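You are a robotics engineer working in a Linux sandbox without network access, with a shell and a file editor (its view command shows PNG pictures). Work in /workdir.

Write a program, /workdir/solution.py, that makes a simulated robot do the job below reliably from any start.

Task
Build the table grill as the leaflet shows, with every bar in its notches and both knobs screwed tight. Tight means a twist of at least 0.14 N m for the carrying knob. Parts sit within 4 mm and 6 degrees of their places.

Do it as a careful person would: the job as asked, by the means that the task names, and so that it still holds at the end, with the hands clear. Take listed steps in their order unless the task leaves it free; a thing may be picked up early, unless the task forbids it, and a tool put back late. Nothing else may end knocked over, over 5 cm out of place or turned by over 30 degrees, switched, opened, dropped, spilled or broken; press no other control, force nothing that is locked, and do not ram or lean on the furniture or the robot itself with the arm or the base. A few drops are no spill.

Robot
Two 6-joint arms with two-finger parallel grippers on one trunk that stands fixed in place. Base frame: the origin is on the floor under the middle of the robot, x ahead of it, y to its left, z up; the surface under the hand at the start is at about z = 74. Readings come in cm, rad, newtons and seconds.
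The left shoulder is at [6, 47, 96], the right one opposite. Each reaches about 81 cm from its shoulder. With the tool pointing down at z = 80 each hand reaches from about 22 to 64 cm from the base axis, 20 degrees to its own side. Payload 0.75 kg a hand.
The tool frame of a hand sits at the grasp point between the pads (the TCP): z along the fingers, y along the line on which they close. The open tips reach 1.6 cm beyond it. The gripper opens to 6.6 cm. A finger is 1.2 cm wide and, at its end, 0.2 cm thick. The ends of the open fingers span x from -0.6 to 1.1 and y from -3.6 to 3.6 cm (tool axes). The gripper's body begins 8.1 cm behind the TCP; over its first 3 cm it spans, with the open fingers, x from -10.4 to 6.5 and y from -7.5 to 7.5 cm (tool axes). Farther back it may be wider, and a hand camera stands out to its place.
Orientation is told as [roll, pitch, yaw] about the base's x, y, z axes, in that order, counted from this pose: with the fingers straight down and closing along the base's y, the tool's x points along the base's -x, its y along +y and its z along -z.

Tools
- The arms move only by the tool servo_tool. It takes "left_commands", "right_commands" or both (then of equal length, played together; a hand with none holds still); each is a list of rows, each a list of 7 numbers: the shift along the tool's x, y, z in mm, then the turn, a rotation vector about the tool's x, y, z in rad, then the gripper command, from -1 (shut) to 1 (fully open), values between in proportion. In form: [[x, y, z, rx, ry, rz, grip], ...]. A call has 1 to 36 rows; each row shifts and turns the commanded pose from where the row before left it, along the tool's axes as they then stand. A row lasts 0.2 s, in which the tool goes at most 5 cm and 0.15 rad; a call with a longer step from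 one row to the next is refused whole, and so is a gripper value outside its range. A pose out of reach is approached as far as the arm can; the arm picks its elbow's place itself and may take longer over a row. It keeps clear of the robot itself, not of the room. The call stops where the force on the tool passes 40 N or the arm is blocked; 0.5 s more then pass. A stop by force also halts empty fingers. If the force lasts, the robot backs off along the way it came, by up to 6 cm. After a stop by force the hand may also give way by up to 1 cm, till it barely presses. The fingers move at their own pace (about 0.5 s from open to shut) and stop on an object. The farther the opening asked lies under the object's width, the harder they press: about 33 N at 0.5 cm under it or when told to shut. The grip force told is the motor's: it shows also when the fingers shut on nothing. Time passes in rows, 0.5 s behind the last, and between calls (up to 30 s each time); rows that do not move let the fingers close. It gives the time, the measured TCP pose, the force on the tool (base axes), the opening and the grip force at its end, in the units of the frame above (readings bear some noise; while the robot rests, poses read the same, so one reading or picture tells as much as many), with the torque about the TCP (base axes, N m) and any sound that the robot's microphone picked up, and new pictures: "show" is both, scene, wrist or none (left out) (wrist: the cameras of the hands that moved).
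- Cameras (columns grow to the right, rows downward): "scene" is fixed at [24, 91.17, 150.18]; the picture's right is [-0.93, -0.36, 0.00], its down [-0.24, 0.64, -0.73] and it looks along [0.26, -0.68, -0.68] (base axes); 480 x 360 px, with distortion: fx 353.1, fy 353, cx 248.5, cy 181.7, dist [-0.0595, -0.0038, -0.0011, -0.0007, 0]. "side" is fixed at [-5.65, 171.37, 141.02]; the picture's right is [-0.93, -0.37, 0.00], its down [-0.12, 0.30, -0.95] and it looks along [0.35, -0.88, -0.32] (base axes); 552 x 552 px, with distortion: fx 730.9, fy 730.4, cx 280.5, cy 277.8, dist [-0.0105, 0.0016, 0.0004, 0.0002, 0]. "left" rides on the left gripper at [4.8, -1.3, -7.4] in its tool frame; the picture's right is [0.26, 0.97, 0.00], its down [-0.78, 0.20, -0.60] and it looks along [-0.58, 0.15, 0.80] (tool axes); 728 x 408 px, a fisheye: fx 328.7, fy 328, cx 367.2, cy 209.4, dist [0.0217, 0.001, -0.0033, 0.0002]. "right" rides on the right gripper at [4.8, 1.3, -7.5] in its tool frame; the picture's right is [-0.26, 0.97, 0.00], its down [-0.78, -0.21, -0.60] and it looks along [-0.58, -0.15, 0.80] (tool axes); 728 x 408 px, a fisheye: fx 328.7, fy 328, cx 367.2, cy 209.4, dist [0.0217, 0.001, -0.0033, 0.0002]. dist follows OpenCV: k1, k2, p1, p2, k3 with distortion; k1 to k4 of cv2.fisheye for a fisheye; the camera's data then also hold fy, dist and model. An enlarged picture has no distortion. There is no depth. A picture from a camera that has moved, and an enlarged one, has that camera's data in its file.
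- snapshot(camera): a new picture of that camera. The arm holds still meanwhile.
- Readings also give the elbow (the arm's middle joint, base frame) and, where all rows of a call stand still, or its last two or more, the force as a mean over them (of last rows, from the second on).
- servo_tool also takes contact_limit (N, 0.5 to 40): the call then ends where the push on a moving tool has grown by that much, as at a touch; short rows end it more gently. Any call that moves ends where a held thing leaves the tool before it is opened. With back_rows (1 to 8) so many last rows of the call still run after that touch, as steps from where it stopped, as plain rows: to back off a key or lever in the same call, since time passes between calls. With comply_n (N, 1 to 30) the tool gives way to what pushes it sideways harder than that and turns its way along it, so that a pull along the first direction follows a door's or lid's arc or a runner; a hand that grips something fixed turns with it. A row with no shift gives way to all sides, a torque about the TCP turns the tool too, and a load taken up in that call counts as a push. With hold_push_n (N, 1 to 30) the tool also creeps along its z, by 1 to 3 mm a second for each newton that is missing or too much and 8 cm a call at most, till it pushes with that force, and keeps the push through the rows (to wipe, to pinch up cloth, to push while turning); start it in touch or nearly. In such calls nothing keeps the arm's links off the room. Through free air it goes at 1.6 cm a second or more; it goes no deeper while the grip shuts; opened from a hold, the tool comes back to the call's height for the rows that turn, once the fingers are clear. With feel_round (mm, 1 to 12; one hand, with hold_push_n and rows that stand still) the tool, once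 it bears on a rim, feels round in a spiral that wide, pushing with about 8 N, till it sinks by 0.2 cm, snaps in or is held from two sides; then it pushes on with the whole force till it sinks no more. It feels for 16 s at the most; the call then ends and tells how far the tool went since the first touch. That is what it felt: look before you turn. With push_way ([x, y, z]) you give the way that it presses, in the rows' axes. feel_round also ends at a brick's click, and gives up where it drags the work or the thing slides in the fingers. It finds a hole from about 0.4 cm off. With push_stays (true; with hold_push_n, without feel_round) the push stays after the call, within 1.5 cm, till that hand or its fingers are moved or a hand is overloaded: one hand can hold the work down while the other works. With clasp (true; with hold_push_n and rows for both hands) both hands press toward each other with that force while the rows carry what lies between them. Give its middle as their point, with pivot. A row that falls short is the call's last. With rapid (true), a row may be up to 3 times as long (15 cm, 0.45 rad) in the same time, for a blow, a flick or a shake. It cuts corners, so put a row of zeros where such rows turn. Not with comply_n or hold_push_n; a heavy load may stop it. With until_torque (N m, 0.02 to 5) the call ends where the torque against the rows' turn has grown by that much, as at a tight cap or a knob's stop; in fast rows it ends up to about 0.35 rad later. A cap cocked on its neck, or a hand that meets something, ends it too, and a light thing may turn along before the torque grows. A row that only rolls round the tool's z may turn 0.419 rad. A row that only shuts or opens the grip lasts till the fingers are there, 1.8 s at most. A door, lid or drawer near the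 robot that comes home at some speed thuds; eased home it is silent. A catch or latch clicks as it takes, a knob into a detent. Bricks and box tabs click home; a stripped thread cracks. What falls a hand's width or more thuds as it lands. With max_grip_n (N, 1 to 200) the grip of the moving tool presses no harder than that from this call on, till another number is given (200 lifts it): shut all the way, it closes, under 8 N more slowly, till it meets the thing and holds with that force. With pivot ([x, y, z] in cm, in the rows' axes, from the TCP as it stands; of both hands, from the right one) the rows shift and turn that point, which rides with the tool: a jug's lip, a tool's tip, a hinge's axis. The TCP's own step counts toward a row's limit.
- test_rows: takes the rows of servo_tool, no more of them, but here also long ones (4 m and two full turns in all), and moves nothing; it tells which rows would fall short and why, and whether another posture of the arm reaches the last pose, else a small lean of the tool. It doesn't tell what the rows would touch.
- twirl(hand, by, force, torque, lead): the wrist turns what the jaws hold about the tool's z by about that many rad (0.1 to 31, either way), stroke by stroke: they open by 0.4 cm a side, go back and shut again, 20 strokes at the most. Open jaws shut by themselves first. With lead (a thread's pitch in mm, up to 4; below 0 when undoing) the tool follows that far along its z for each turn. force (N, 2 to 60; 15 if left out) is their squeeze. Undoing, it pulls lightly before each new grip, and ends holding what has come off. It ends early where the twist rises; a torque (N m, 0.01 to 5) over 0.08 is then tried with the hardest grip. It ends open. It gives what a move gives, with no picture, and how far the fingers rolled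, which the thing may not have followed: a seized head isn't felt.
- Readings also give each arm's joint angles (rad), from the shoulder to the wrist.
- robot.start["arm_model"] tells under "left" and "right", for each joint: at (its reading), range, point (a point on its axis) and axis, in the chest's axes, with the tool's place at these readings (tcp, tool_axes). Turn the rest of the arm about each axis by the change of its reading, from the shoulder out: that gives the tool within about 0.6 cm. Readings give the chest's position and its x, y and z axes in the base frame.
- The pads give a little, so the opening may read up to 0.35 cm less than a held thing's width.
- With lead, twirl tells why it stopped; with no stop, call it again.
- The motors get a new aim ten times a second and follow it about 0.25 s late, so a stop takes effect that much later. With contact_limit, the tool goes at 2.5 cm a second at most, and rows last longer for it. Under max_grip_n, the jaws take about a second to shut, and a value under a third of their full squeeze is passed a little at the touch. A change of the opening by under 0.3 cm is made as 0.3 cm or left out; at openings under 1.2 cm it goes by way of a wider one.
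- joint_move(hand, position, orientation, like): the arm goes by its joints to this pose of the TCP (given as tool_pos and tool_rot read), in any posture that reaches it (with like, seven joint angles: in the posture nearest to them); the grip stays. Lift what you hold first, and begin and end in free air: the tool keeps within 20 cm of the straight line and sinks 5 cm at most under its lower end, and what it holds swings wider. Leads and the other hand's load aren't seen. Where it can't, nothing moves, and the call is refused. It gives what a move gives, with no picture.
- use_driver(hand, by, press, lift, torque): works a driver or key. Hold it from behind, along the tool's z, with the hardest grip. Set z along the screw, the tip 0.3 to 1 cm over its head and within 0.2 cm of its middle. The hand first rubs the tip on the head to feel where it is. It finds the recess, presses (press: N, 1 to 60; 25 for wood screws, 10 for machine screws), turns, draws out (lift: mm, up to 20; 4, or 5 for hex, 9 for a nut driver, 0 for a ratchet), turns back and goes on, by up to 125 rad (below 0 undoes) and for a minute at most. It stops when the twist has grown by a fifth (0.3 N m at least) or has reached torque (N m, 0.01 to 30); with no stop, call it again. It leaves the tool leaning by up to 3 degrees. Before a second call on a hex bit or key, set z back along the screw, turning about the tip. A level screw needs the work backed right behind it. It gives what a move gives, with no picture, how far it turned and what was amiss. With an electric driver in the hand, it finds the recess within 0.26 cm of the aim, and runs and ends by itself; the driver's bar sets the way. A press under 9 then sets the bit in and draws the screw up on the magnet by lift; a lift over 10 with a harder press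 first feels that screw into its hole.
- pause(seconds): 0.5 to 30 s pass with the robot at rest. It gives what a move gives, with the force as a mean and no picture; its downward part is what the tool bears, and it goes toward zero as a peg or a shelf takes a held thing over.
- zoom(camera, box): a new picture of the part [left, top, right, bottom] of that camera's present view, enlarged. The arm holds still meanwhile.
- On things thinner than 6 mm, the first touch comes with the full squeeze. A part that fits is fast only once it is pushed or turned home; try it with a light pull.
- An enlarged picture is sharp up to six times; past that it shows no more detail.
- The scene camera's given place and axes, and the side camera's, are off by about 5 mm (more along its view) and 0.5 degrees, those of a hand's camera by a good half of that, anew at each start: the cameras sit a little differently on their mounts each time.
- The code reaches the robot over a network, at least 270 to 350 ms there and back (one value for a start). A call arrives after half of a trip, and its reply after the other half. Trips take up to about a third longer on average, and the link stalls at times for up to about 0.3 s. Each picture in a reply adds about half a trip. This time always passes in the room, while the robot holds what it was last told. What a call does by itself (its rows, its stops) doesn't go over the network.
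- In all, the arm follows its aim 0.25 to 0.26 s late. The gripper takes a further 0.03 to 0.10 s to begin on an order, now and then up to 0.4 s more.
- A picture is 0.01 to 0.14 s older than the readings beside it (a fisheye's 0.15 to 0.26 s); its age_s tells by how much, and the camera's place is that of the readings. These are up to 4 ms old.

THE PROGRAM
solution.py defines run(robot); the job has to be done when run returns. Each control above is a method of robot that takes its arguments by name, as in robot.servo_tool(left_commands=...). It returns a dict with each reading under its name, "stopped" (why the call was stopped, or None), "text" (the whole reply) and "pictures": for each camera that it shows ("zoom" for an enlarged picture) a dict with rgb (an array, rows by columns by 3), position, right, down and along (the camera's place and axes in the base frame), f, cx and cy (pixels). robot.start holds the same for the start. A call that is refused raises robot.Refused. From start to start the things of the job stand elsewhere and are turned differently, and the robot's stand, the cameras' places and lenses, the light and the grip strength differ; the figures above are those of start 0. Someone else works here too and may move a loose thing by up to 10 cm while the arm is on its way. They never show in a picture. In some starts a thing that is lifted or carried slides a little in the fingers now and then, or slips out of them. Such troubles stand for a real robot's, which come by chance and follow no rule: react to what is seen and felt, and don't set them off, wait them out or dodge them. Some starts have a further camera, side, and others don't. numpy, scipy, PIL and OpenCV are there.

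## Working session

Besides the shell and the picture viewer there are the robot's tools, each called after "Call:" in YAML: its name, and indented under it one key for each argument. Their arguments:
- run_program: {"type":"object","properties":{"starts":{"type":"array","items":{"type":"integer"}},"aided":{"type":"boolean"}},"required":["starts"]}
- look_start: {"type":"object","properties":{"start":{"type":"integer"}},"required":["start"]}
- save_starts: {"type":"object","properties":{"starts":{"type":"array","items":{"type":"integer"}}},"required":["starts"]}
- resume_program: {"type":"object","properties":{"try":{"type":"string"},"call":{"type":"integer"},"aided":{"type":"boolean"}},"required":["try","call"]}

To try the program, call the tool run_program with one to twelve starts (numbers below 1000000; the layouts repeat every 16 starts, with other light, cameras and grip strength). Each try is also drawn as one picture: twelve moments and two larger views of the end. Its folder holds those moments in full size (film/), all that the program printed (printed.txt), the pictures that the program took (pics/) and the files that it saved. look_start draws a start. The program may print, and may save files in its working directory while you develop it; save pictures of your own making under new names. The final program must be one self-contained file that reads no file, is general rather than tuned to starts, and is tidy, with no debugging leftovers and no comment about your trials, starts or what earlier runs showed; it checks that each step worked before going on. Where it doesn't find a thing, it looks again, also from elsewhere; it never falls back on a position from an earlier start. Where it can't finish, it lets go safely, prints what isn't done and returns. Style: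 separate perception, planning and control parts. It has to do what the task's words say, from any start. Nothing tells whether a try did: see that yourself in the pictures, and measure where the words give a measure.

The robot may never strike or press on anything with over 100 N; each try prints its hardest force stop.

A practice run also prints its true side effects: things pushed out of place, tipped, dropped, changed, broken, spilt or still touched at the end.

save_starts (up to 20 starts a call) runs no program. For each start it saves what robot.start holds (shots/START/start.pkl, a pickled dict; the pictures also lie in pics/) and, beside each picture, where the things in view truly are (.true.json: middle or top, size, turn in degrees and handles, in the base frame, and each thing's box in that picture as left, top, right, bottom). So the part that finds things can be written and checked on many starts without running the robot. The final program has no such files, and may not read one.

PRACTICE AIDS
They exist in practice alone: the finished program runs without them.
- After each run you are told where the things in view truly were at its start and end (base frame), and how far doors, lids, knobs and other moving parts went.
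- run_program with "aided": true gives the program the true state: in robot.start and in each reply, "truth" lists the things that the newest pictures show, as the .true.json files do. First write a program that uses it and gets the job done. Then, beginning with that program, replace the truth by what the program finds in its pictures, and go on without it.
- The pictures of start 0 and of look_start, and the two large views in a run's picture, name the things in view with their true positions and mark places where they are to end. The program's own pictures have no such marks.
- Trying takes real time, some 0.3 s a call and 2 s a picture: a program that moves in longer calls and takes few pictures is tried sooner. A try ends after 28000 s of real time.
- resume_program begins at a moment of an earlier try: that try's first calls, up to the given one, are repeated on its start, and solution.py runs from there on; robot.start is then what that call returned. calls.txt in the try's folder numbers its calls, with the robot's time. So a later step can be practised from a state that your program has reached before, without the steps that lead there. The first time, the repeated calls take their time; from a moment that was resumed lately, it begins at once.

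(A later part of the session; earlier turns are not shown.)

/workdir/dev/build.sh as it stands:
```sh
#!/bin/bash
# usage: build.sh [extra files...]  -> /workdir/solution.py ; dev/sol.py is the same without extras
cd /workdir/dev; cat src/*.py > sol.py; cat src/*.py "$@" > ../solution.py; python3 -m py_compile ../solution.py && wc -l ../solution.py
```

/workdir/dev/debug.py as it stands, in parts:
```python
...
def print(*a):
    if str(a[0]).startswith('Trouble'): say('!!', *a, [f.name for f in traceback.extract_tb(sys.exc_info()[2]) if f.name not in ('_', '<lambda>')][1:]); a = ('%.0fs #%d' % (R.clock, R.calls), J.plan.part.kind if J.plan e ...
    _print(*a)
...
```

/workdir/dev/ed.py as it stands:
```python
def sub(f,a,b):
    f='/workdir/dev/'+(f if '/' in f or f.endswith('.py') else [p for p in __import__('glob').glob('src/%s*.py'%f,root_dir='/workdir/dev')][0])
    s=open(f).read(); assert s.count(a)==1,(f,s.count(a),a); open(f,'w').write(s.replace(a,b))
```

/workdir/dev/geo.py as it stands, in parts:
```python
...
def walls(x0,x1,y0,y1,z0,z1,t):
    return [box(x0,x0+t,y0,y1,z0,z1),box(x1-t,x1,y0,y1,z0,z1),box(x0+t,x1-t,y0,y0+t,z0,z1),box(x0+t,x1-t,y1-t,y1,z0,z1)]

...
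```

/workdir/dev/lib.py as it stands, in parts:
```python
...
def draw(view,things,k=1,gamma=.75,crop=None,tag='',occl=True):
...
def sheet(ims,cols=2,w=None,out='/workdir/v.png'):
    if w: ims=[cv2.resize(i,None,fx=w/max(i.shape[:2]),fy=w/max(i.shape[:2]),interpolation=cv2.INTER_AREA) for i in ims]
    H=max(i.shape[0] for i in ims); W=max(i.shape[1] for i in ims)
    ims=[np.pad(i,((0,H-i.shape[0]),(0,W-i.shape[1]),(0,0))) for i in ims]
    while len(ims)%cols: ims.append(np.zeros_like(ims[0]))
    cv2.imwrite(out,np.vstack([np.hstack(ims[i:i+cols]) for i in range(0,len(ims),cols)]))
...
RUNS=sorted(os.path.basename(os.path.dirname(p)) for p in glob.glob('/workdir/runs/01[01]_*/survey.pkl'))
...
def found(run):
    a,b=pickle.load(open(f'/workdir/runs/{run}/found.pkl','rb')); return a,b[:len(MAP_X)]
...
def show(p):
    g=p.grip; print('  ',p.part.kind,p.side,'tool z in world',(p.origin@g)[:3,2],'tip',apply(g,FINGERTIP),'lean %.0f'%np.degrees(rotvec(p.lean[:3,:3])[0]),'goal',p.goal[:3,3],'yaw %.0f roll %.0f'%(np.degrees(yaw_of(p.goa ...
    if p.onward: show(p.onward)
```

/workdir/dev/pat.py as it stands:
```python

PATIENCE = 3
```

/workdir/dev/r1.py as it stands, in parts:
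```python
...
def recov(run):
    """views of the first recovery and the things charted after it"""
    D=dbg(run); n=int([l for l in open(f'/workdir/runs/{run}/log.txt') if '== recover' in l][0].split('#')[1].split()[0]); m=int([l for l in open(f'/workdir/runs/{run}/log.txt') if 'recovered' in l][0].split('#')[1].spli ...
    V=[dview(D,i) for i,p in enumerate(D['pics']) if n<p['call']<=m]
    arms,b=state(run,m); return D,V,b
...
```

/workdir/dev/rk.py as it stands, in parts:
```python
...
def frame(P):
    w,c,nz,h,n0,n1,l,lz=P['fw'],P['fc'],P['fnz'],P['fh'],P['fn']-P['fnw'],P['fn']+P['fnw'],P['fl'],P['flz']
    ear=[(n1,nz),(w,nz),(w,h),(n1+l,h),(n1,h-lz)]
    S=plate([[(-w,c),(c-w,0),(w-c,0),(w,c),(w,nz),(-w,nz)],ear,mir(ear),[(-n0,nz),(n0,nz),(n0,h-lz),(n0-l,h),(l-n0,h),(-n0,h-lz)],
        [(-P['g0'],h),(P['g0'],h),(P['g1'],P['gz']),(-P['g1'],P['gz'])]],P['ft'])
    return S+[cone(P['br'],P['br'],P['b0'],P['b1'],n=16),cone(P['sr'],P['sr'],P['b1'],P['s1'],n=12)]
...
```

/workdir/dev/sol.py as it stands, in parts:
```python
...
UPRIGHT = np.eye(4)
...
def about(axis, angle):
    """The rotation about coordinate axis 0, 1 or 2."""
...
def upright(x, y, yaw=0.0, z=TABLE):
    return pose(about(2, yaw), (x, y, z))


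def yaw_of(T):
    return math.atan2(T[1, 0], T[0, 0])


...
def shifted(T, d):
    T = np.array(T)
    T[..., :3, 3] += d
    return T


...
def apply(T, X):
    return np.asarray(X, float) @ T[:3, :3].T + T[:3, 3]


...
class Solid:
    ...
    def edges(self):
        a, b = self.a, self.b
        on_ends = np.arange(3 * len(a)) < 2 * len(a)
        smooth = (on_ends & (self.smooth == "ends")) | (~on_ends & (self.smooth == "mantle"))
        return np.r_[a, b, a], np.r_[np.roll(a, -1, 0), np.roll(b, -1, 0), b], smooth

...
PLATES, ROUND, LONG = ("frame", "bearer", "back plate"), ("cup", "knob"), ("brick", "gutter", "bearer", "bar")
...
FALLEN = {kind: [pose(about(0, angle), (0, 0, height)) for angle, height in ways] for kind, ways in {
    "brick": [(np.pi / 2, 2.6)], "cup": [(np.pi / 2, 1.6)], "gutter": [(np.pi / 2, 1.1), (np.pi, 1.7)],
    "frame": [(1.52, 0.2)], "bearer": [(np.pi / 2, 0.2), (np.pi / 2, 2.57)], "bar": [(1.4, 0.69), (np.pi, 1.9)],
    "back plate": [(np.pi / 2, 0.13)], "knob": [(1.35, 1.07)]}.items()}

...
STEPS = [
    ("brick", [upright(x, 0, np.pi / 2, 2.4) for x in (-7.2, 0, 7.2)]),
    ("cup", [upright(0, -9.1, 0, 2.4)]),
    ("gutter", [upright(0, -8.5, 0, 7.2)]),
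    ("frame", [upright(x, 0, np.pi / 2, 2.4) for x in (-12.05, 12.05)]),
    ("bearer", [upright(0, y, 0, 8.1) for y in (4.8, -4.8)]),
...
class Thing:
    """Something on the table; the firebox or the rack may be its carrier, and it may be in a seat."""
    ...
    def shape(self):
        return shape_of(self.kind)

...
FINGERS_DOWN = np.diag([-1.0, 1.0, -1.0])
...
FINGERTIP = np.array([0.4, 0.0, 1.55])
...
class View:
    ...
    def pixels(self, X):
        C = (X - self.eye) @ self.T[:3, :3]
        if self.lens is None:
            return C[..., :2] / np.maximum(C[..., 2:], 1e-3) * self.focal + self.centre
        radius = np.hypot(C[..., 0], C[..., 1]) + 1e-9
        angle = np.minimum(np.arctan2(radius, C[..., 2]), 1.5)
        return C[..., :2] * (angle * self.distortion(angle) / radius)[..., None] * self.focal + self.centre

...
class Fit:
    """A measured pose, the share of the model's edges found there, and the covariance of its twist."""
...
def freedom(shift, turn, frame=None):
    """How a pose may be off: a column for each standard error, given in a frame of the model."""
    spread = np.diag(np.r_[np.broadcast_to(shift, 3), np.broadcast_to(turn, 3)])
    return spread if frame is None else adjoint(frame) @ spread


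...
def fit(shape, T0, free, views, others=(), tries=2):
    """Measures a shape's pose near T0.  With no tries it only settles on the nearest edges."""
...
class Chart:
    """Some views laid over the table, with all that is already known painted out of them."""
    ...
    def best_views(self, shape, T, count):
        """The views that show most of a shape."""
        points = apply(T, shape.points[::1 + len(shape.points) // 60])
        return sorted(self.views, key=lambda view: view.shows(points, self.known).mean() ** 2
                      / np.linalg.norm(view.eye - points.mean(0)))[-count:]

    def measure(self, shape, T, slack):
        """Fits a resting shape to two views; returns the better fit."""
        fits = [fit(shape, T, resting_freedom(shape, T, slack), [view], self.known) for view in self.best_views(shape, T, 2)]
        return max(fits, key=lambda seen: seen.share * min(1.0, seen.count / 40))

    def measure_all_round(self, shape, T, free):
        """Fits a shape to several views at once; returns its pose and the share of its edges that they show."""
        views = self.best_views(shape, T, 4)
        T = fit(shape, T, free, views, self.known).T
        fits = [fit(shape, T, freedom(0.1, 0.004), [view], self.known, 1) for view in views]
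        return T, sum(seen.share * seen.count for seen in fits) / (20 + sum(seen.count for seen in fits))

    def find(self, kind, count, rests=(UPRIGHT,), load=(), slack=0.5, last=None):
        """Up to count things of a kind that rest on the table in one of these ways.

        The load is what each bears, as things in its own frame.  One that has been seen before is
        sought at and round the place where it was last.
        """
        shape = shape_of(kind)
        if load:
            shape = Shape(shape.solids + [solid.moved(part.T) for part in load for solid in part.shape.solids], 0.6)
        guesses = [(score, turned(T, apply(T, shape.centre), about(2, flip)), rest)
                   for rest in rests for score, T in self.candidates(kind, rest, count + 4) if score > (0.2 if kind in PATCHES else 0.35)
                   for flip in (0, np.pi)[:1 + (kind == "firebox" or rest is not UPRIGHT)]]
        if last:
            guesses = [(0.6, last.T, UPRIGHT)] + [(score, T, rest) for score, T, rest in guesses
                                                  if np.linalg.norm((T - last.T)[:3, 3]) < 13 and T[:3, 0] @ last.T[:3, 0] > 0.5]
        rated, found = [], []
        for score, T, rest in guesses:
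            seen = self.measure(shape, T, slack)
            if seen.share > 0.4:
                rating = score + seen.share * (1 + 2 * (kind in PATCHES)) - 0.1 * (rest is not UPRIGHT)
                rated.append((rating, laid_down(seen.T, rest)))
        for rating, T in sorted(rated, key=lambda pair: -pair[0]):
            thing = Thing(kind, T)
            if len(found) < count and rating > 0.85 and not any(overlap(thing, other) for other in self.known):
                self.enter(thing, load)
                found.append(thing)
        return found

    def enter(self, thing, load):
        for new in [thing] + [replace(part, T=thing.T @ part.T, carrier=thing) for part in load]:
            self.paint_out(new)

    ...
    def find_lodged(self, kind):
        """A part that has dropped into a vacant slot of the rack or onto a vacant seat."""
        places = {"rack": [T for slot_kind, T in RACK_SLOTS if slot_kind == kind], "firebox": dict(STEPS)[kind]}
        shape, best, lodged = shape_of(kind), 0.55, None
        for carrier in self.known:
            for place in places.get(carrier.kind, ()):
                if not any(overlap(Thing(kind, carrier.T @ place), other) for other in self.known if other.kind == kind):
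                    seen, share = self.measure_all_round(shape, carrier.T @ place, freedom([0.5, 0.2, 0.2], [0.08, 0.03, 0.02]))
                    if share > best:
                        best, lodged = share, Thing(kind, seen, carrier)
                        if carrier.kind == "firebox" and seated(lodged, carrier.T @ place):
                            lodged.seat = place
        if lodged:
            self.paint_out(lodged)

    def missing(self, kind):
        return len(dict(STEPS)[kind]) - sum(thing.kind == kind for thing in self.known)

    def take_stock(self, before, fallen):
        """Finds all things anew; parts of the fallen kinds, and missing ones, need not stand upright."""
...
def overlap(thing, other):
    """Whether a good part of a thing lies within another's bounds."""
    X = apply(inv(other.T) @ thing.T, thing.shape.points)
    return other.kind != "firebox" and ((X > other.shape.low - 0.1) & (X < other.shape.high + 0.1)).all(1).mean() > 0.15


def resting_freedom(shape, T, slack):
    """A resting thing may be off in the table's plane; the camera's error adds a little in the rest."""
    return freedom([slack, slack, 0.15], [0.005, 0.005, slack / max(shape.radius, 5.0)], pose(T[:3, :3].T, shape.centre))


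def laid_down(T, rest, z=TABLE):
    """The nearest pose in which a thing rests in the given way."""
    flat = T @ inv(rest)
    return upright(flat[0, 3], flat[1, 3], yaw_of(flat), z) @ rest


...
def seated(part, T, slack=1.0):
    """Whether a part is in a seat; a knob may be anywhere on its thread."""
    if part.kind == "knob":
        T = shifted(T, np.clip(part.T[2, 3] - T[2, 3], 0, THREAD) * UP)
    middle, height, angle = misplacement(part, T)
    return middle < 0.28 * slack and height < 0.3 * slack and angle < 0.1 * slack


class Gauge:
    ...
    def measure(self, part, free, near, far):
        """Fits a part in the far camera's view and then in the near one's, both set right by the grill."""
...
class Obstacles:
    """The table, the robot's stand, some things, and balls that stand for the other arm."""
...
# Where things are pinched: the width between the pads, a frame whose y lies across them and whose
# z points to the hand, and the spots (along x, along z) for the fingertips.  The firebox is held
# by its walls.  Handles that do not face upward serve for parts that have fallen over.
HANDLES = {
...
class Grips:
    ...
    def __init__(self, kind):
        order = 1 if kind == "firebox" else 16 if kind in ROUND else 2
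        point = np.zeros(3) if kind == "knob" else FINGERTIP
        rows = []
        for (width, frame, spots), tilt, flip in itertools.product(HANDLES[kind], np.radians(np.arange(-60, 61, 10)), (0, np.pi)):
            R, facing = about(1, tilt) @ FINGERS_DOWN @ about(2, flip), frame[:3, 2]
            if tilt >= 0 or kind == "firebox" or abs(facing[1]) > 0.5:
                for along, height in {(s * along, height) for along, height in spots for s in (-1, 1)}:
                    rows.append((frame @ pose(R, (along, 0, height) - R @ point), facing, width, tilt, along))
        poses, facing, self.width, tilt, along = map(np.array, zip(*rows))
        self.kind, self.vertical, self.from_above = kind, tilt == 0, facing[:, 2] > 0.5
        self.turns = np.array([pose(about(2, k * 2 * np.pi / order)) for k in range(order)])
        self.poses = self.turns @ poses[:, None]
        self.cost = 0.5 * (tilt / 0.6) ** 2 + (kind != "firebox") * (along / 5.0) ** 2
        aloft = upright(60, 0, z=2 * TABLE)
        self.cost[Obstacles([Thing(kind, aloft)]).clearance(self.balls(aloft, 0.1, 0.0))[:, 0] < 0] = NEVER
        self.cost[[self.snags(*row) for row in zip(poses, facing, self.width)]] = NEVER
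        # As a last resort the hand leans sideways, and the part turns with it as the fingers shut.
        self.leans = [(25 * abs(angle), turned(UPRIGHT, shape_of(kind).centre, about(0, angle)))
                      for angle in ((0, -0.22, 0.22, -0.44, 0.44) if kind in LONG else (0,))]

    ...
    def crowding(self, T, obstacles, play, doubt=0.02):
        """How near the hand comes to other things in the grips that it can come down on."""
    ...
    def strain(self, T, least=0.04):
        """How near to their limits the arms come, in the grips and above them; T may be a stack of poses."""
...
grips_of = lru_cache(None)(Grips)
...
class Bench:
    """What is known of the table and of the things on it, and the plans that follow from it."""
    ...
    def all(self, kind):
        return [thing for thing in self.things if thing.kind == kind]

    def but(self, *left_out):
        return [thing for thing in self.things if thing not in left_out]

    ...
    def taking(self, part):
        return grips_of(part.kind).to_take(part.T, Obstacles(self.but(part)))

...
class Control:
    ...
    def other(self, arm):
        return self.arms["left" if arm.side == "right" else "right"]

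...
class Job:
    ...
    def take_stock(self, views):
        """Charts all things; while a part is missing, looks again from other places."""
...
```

View /workdir/v.png

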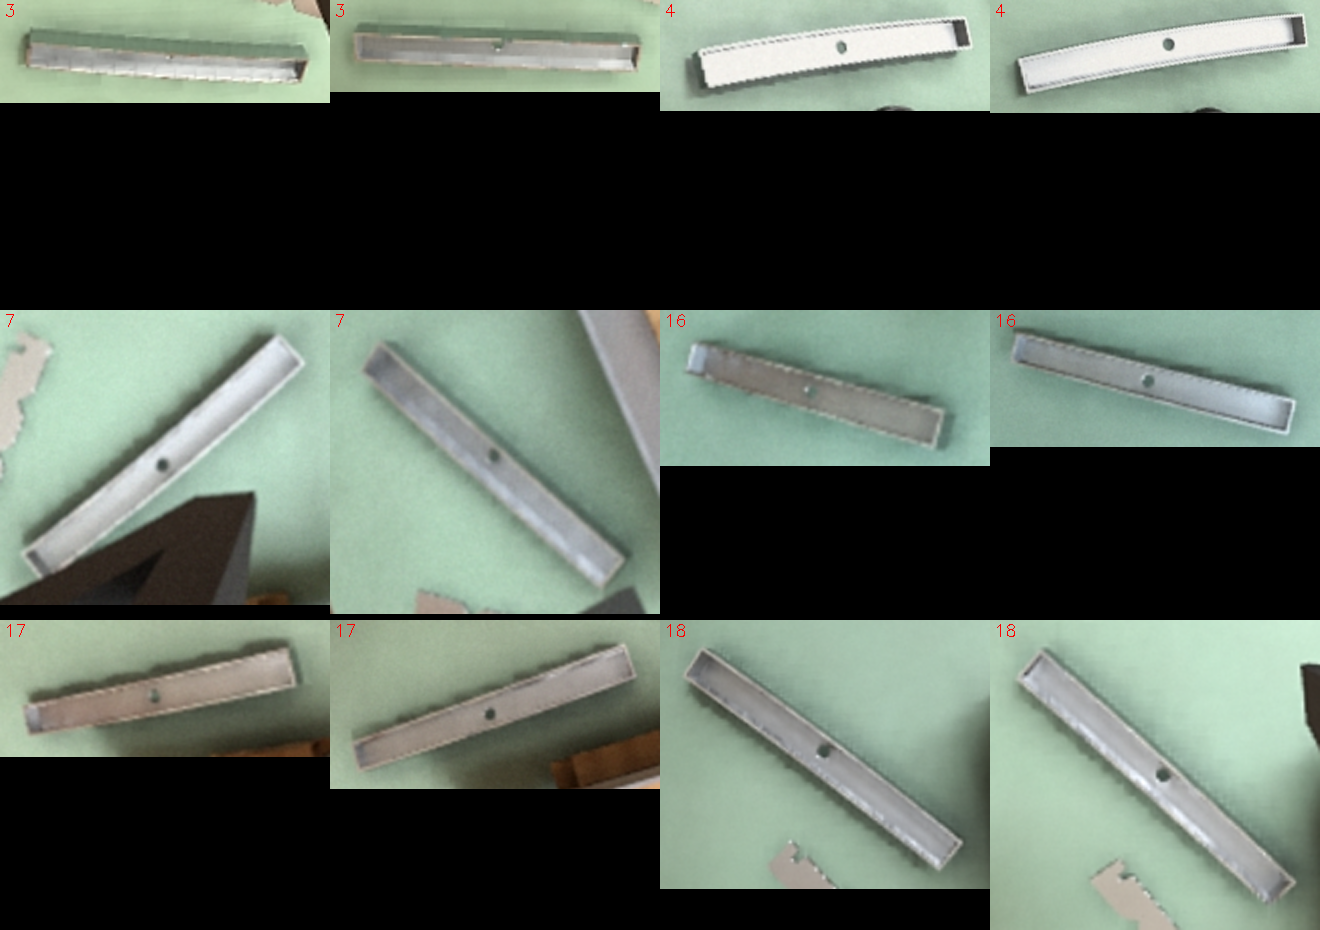

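```bash
cd /workdir/dev; export OMP_NUM_THREADS=1; cat > r3.py <<'E'
from r1 import *
for s in sys.argv[1:]:
    run=f'023_start{s}'; D,V,b=recov(run); print('--',s,len(V))
    for part in b.things:
        if part.kind in('gutter','bar','brick') and (part.kind=='gutter' or part.T[2,2]<.9 or part in b.all(part.kind)[:1+(part.kind=='bar')]):
            ch=Chart.__new__(Chart); ch.views=V; ch.known=b.but(part); out=[]; t0=time.time()
            c=part.middle; yaw=yaw_of(part.T); views=ch.best_views(part.shape,part.T,4)
            for i,rest in enumerate([UPRIGHT]+FALLEN[part.kind]):
                for flip in (0,np.pi)[:1+(i==1)]:
                    T=upright(0,0,yaw+flip)@rest; T=shifted(T,(c-apply(T,part.shape.centre))*[1,1,0])
                    T=fit(part.shape,T,resting_freedom(part.shape,T,.5),views,ch.known).T
                    F=[fit(part.shape,T,freedom(.1,.004),[v],ch.known,1) for v in views]; n=sum(f.count for f in F); sh=sum(f.share*f.count for f in F)/n
                    out.append('%d%s:%.2f/%d=%.0f'%(i,'f'*(flip>0),sh,n,(sh-.3)*n))
            print(part.kind,'%.0f'%np.degrees(np.arccos(part.T[2,2].clip(-1,1))),*out)
E
python3 r3.py 3 4 7 > /tmp/a.txt & python3 r3.py 16 17 18 > /tmp/b.txt; wait; cat /tmp/a.txt /tmp/b.txt
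```

```text
-- 3 12
brick 0 0:0.93/598=378 1:0.21/537=-51 1f:0.21/533=-50
bar 0 0:0.69/1134=447 1:0.71/707=287 1f:0.63/1136=379 2:0.58/883=251
bar 180 0:0.48/1420=252 1:0.52/1206=265 1f:0.56/1198=309 2:0.85/956=521
gutter 0 0:0.70/1568=623 1:0.61/870=267 1f:0.64/1373=467 2:0.77/876=416
-- 4 36
brick 0 0:0.93/623=390 1:0.32/589=10 1f:0.32/589=10
bar 0 0:0.58/1564=433 1:0.55/1474=369 1f:0.45/1156=173 2:0.45/1102=163
bar 0 0:0.53/1537=348 1:0.43/882=117 1f:0.41/1525=174 2:0.43/1093=142
gutter 90 0:0.59/1812=521 1:0.65/1117=388 1f:0.66/1331=473 2:0.75/991=450
-- 7 12
brick 0 0:0.87/563=319 1:0.38/562=47 1f:0.38/562=47
bar 80 0:0.48/1399=249 1:0.80/1039=518 1f:0.56/1352=354 2:0.57/962=261
bar 0 0:0.57/984=263 1:0.48/579=107 1f:0.52/1054=235 2:0.43/720=93
bar 180 0:0.43/1200=151 1:0.47/1222=211 1f:0.53/649=150 2:0.72/845=352
gutter 180 0:0.62/1611=520 1:0.52/766=170 1f:0.47/985=166 2:0.78/754=361
-- 16 12
brick 0 0:0.87/574=330 1:0.28/588=-12 1f:0.28/588=-12
bar 180 0:0.43/1428=187 1:0.50/1366=269 1f:0.52/1063=234 2:0.82/933=489
bar 0 0:0.59/1007=296 1:0.59/980=281 1f:0.51/887=183 2:0.41/748=82
gutter 90 0:0.63/1455=487 1:0.69/983=380 1f:0.65/756=262 2:0.73/725=314
-- 17 12
brick 0 0:0.89/600=355 1:0.27/591=-17 1f:0.27/591=-17
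bar 0 0:0.58/1384=385 1:0.51/1050=220 1f:0.51/1339=278 2:0.43/908=118
bar 0 0:0.54/1497=367 1:0.51/1183=244 1f:0.53/1257=287 2:0.47/1030=174
bar 180 0:0.48/1415=252 1:0.51/928=192 1f:0.74/1180=518 2:0.61/935=287
gutter 0 0:0.54/1468=346 1:0.56/775=199 1f:0.56/934=247 2:0.65/720=252
-- 18 12
brick 0 0:0.89/479=281 1:0.19/487=-52 1f:0.20/489=-50
bar 0 0:0.74/1283=562 1:0.60/772=232 1f:0.54/1355=328 2:0.61/962=299
bar 0 0:0.55/1413=350 1:0.48/1080=190 1f:0.51/1275=272 2:0.37/969=65
bar 180 0:0.44/1173=168 1:0.48/1195=212 1f:0.54/643=157 2:0.75/819=372
gutter 0 0:0.62/1528=494 1:0.60/850=254 1f:0.64/1289=443 2:0.76/850=388
```

```bash
cd /workdir/dev; export OMP_NUM_THREADS=1; grep -h "== knob\|topple" ../runs/023_start{4,16,17,7}/log.txt; cat > r2.py <<'E'
from r1 import *
ims=[]
for s in (3,18,16,4):
    run=f'023_start{s}'; D,V,b=recov(run)
    if s==4:
        ks=[Thing(k,T) for k,T,_ in D['pics'][V[0].n]['things'] if k=='knob']; part=[k for k in ks if k.T[2,2]<.99][0]; print(part.middle)
    else: part=b.all('knob')[-1]
    ch=Chart.__new__(Chart); ch.views=V; ch.known=b.but(part)
    for v in ch.best_views(part.shape,part.T,4):
        m=12 if s!=4 else 90
        px=v.pixels(apply(part.T,part.shape.corners)); lo=np.maximum(px.min(0)-m,0).astype(int); hi=(px.max(0)+m).astype(int)
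        im=draw(v,[part],4,1)[4*lo[1]:4*hi[1],4*lo[0]:4*hi[0]].copy()
        cv2.putText(im,str(s),(4,16),0,.55,(0,0,255),1); ims.append(im)
sheet(ims,4,250)
E
python3 r2.py
```

```text
 140s #58 no way to topple bar
 183s #80 no way to topple bar
 240s #104 no way to topple cup
 278s #124 no way to topple knob
 313s #142 no way to topple gutter
 291s #119 no way to topple knob
[ 34.   -14.53  75.72]
```

View /workdir/v.png

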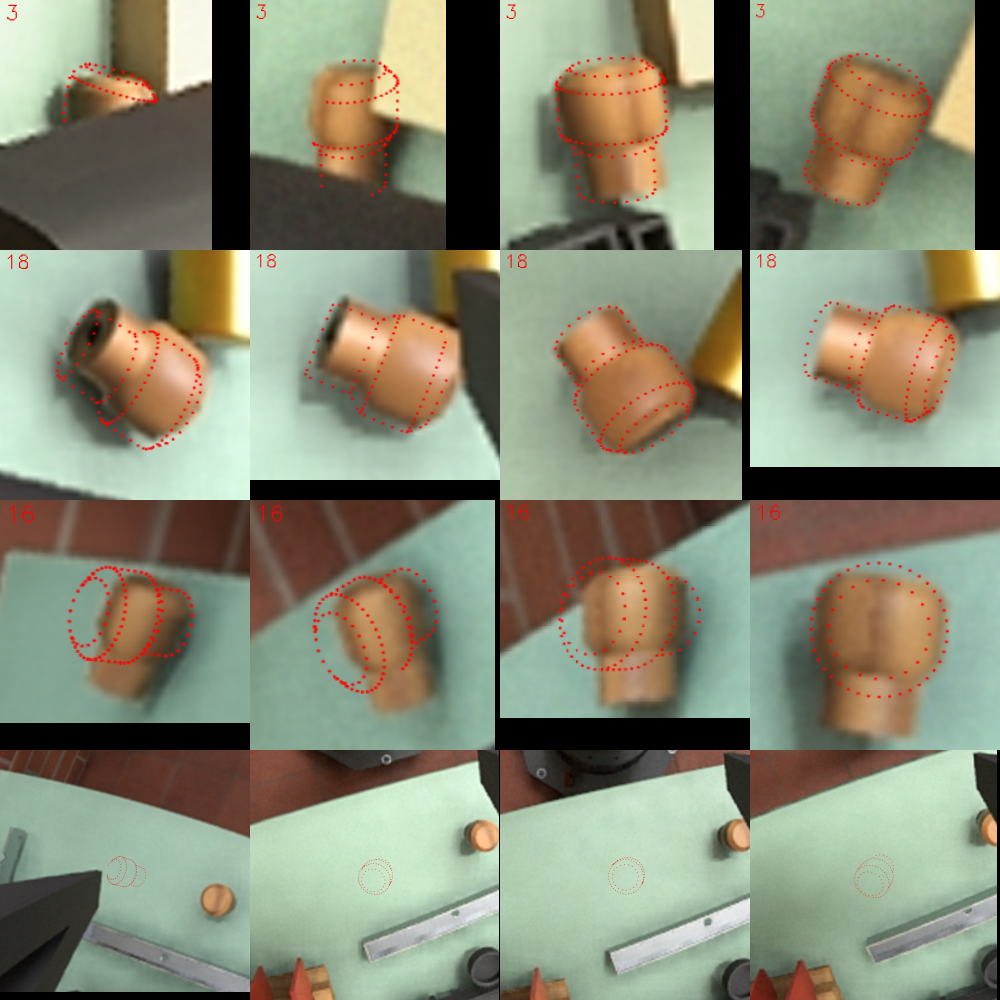

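```bash
cd /workdir/dev; export OMP_NUM_THREADS=1; cat > e.py <<'E'
from ed import sub
sub('20','"knob": [(1.35, 1.07)]','"knob": [(np.pi / 2, 1.5)]')
sub('40','''        """Fits a shape to several views at once; returns its pose and the share of its edges that they show."""
        views = self.best_views(shape, T, 4)
        T = fit(shape, T, free, views, self.known).T
        fits = [fit(shape, T, freedom(0.1, 0.004), [view], self.known, 1) for view in views]
        return T, sum(seen.share * seen.count for seen in fits) / (20 + sum(seen.count for seen in fits))
''','''        """Fits a shape to several views at once."""
        T = fit(shape, T, free, views, self.known).T
        fits = [fit(shape, T, freedom(0.1, 0.004), [view], self.known, 1) for view in views]
        count = 20 + sum(seen.count for seen in fits)
        return Fit(T, sum(seen.share * seen.count for seen in fits) / count, count)

    def lying(self, part):
        """Of all the ways in which a part may rest where it is, the one that explains the most edges."""
        shape, views, rated = part.shape, self.best_views(part.shape, part.T, 4), []
        for rest in [UPRIGHT] + FALLEN[part.kind]:
            order = 1 if abs(rest[2, 2]) > 0.9 else 12 if part.kind in ROUND else 2
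            for turn in np.arange(order) * 2 * np.pi / order:
                T = upright(0, 0, yaw_of(part.T) + turn) @ rest
                T = shifted(T, (part.middle - apply(T, shape.centre)) * [1, 1, 0])
                seen = self.measure_all_round(shape, T, resting_freedom(shape, T, 0.5), views)
                rated.append(((seen.share - 0.3) * seen.count, laid_down(seen.T, rest)))
        return max(rated, key=lambda pair: pair[0])[1]
''')
sub('40','def measure_all_round(self, shape, T, free):','def measure_all_round(self, shape, T, free, views):')
sub('40','''                self.enter(thing, load)
                found.append(thing)''','''                if rests[-1] is not UPRIGHT:
                    thing.T = self.lying(thing)
                self.enter(thing, load)
                found.append(thing)''')
sub('40','''                if not any(overlap(Thing(kind, carrier.T @ place), other) for other in self.known if other.kind == kind):
                    seen, share = self.measure_all_round(shape, carrier.T @ place, freedom([0.5, 0.2, 0.2], [0.08, 0.03, 0.02]))
                    if share > best:
                        best, lodged = share, Thing(kind, seen, carrier)
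                        if carrier.kind == "firebox" and seated(lodged, carrier.T @ place):
''','''                T = carrier.T @ place
                if not any(overlap(Thing(kind, T), other) for other in self.known if other.kind == kind):
                    seen = self.measure_all_round(shape, T, freedom([0.5, 0.2, 0.2], [0.08, 0.03, 0.02]), self.best_views(shape, T, 4))
                    if seen.share > best:
                        best, lodged = seen.share, Thing(kind, seen.T, carrier)
                        if carrier.kind == "firebox" and seated(lodged, T):
''')
sub('60','''        point = np.zeros(3) if kind == "knob" else FINGERTIP
''','')
sub('60','''            R, facing = about(1, tilt) @ FINGERS_DOWN @ about(2, flip), frame[:3, 2]
''','''            R, facing = about(1, tilt) @ FINGERS_DOWN @ about(2, flip), frame[:3, 2]
            point = FINGERTIP * (0.6 * tilt if kind == "knob" else 1)
''')
sub('60','''z points to the hand, and the spots (along x, along z) for the fingertips.  The firebox is held
# by its walls.  Handles that do not face upward serve for parts that have fallen over.''','''z points to the hand, and the spots (along x, along z) for the fingertips; on a knob the spot is
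# for the middle of the pads.  The firebox is held by its walls.  Handles that do not face upward
# serve for parts that have fallen over.''')
E
python3 e.py; ./build.sh debug.py pat.py; cat > r4.py <<'E'
from r1 import *
for s in sys.argv[1:]:
    run=f'023_start{s}'; D,V,b=recov(run); t0=time.time()
    ch=Chart(V[:12]); th=ch.take_stock(b.things,{'bar','bearer','cup','knob','gutter'}); b2=Bench(th,ch.table)
    print('--',s,'%.0fs'%(time.time()-t0),[(k,ch.missing(k)) for k,_ in STEPS if ch.missing(k)])
    for p in th:
        if p.T[2,2]<.9:
            print(p.kind,p.middle,p.T[:3,2],'take %.1f'%b2.taking(p).min(), '%.2f'%ch.measure(p.shape,p.T,.2).share if 0 else '')
E
python3 r4.py 3 4 7 > /tmp/a.txt & python3 r4.py 16 17 18 > /tmp/b.txt; wait; cat /tmp/a.txt /tmp/b.txt
```

```text
2599 ../solution.py
-- 3 30s []
bar [40.26 26.32 74.95] [-0. -0. -1.] take 1.6 
knob [32.63 11.21 75.5 ] [-0.99  0.12  0.  ] take 1000.6 
bearer [ 51.02 -44.64  74.2 ] [ 0.87 -0.5   0.  ] take 1.0 
-- 4 29s [('knob', 1)]
bearer [ 41.02 -50.72  74.2 ] [-0.5  -0.87  0.  ] take 1.1 
-- 7 30s []
bar [44.38 29.27 74.85] [ 0.48 -0.86  0.17] take 1.9 
bar [47.34 51.63 74.95] [-0. -0. -1.] take 1.2 
bearer [ 48.84 -41.13  74.2 ] [-0.86  0.51  0.  ] take 1.0 
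-- 16 30s []
bar [38.57 42.86 74.95] [-0. -0. -1.] take 1.3 
knob [ 27.97 -47.78  75.5 ] [-0.94  0.33  0.  ] take 1001.4 
bearer [ 31.78 -11.96  74.2 ] [1.   0.02 0.  ] take 1.0 
-- 17 31s []
bar [45.51 31.99 74.85] [ 0.03 -0.99  0.17] take 1.9 
bearer [ 35.14 -50.45  74.2 ] [-0.51 -0.86  0.  ] take 1.2 
-- 18 30s []
cup [25.26 -2.54 75.6 ] [ 0.98 -0.19  0.  ] take 3.3 
bar [50.68 53.85 74.95] [-0. -0. -1.] take 1.2 
knob [27.36 -6.06 75.5 ] [0.59 0.81 0.  ] take 1000.9 
bearer [ 54.17 -50.63  74.2 ] [ 0.47 -0.88  0.  ] take 1.0 
```

```bash
cd /workdir/dev; export OMP_NUM_THREADS=1; cat > t.py <<'E'
from lib import *
g=grips_of('knob'); print(g.cost)
for p,ax in (((32.6,11.2),(-.99,.12)),((27.4,-6),(.59,.81)),((40,20),(0,1)),((40,20),(1,0))):
    T=upright(*p,math.atan2(ax[1],ax[0])+np.pi/2)@FALLEN['knob'][0]; print(T[:3,2])
    c=g.crowding(T,Obstacles([]),1.2); s=g.strain(T); print(c.min(1)); print((s+c).min(-1))
E
python3 t.py
```

```text
[0.   0.   0.04 0.04 0.17 0.17 0.38 0.38 0.68 0.68 1.06 1.06 1.52 1.52]
[-0.99  0.12  0.  ]
[1000.   1000.   1000.   1000.   1000.   1000.   1000.   1000.   1000.   1000.   1000.   1000.      0.23 1000.  ]
[[1001.05 1001.05 1000.62 1000.63 1000.45 1000.46 1000.37 1000.37 1000.32 1000.32 1000.3  1000.3     0.67 1000.29]
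 [2000.   2000.   2000.   2000.   2000.   2000.   2000.   2000.   1002.48 1001.18 1000.98 1000.67 1000.23 1000.64]]
[0.59 0.81 0.  ]
[1000.   1000.   1000.   1000.   1000.   1000.   1000.   1000.      0.39 1000.      0.29    0.2     0.21    0.18]
[[2000.   2000.   1003.5  1002.53 1001.14 1000.88 1000.71 1000.55    0.94 1000.42    0.76    0.67    0.65    0.62]
 [2000.   2000.   2000.   2000.   2000.   2000.   2000.   2000.   1000.39 2000.   1000.29 1000.2  1000.21 1000.18]]
[0. 1. 0.]
[1000.   1000.   1000.   1000.   1000.   1000.   1000.   1000.      0.39 1000.      0.29    0.2     0.21    0.18]
[[1001.09 1001.09 1000.64 1000.6  1000.47 1000.42 1000.38 1000.34    0.96 1000.27    0.59    0.5     0.59    0.56]
 [2000.   2000.   2000.   2000.   2000.   2000.   2000.   2000.   1000.39 2000.   1000.29 1000.2  1000.21 1000.18]]
[ 1. -0.  0.]
[1000.   1000.   1000.   1000.   1000.   1000.   1000.   1000.      0.39 1000.      0.29    0.2     0.21    0.18]
[[2000.   2000.   2000.   2000.   2000.   2000.   2000.   2000.   1000.39 2000.      1.66    1.86    1.16    0.81]
 [2000.   2000.   2000.   2000.   2000.   2000.   2000.   2000.   1000.39 2000.   1000.29 1000.2  1000.21 1000.18]]
```

```bash
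cd /workdir/dev; export OMP_NUM_THREADS=1; R=$(python3 -c "
from lib import *
print(*RUNS)"); set -- $R; echo $#; timeout 560 python3 dry.py ${@:1:8} > /tmp/a.txt 2>&1 & timeout 560 python3 dry.py ${@:9:8} > /tmp/b.txt 2>&1; wait; cat /tmp/a.txt /tmp/b.txt | cut -c1-330
```

```text
14
start3 ok 53s way 5419 DRAG(38,0,-81) briL0/0 briR10/3 briL10/0 briL10/0 cupR10/0 gutR0/0 fraR0/2 fraR40/2 beaR10/4 beaR0/0 barL10/0 barL20/0 barL0/0 barL40/0 barR30/2 barL0/2 bacR30/0 knoR0/0 knoL10/0
start4 ok 56s way 5873 kno*L20/0 kno*R0/0 bri*R20/2 DRAG(38,-4,-95) briL0/0 briR0/0 briL10/2 cupL10/0 gutR0/2 fraR40/2 fraR0/2 beaR0/0 beaR0/0 barL20/0 barL10/0 barL20/2 barL10/2 barL40/2 barR10/2 barL10/0 bacR10/0 knoL0/0 knoR0/0
start16 ok 36s way 4512 cup*L10/0 DRAG(38,4,-75) briL10/3 briL10/0 briL10/0 cupL0/0 gutR10/0 fraR10/2 fraR50/4 fraR10/2 beaR20/4 beaR0/0 barL40/2 barL20/2 barL10/0 barL10/0 barL10/0 barL10/2 bacR40/3 knoR0/0 knoL0/0
start17 ok 59s way 5667 kno*R0/0 bri*R10/0 DRAG(34,-8,179) briR10/0 briL10/2 briL20/0 cupR10/0 gutR10/2 fraR10/2 fraR0/2 beaR0/0 beaR0/0 barL10/2 barL10/2 barL20/0 barL20/0 barL20/2 barL30/2 bacR0/0 knoR0/0 knoR0/0
start18 ok 63s way 5000 kno*L20/0 cup*R10/0 bri*L10/0 DRAG(34,4,-77) briL10/0 briL0/2 briL10/0 cupR10/0 gutR10/0 fraR0/2 fraR40/6 beaR10/4 beaR0/0 barL30/2 barL10/0 barL0/0 barL0/0 barL10/0 barL10/2 bacR30/0 knoR0/0 knoL0/0
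start19 ok 48s way 5581 DRAG(40,0,-81) briL0/0 briR20/2 briL10/0 briL10/0 cupR10/0 gutR10/0 fraR0/2 fraR40/4 beaR10/4 beaR0/0 barL10/0 barL20/0 barL0/0 barR20/0 barL10/0 barL0/2 barR30/2 bacR30/3 knoR0/0 knoL0/0
start21 ok 46s way 6274 kno*L20/0 kno*R30/1 cup*L10/0 DRAG(38,-2,-88) briL0/0 briR10/2 briL0/0 briL10/0 cupL10/0 gutR20/2 fraR40/2 fraR10/2 beaR10/4 beaR0/0 barL20/0 barL0/0 barL20/2 barL20/2 barL40/2 barR10/2 barL10/0 bacR20/0 knoL0/0 knoR0/0
start23 ok 48s way 5105 kno*L10/1 kno*R20/0 DRAG(34,2,-77) briL10/2 briL0/0 briL10/0 cupL10/0 gutR10/0 fraR0/2 fraR40/2 beaR10/4 beaR0/0 barL50/2 barL20/0 barL0/0 barL0/0 barL0/0 barL0/2 bacR30/0 knoR0/0 knoL0/0
start24 ok 79s way 5048 kno*R10/0 cup*R10/0 DRAG(36,-12,-167) briR20/2 briL20/2 briL30/2 cupR10/0 gutR0/0 fraR10/2 fraR10/2 beaR0/0 beaR0/0 barL30/2 barL30/2 barL30/0 barL30/0 barL20/2 barL20/2 bacR0/0 knoR0/0 knoR0/0
start25 ok 73s way 5175 cup*R10/0 bri*L10/0 DRAG(34,0,-83) briL20/2 briL0/0 briL10/0 cupR10/0 gutR10/2 fraR10/2 fraR40/2 beaR10/0 beaR0/0 barL50/6 barL30/0 barL10/0 barL0/0 barL0/0 barL10/2 bacR20/0 knoR0/0 knoR30/0
start26 ok 70s way 5313 kno*R10/0 cup*R10/0 DRAG(36,-10,-177) briL30/2 briL10/2 briL20/2 cupR10/0 gutR10/0 fraR10/2 fraR0/2 beaR0/0 beaR0/0 barL10/2 barL20/0 barL20/2 barL20/2 barL30/2 barL40/2 bacR0/0 knoR10/0 knoR0/0
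start27 ok 59s way 6538 kno*L20/0 cup*R0/0 bri*R30/3 DRAG(38,-6,-94) briL0/0 briR10/0 briL20/2 cupR0/0 gutR10/2 fraR30/2 fraR0/2 beaR0/0 beaR0/0 barL10/0 barL10/2 barL20/2 barL30/2 barL40/6 barR0/2 barL20/2 bacR10/0 knoL0/0 knoR0/0
start30 ok 37s way 5297 kno*L10/0 kno*R20/0 DRAG(38,4,-74) briL20/2 briL10/0 briL0/0 cupR10/0 gutR10/0 fraR10/2 fraR50/2 beaR20/4 beaR0/0 barL10/0 barL20/0 barL0/0 barR10/2 barL10/0 barL10/0 barL10/2 bacR40/3 knoR0/0 knoL0/0
start31 ok 53s way 5697 kno*R10/0 cup*R10/0 DRAG(34,-8,2) briL20/2 briL10/0 briL20/0 cupR10/0 gutR0/0 fraR0/2 fraR0/2 beaR0/0 beaR0/0 barL10/2 barL10/2 barL10/2 barL20/0 barL20/2 barL30/2 bacR0/0 knoR20/0 knoR0/0
```

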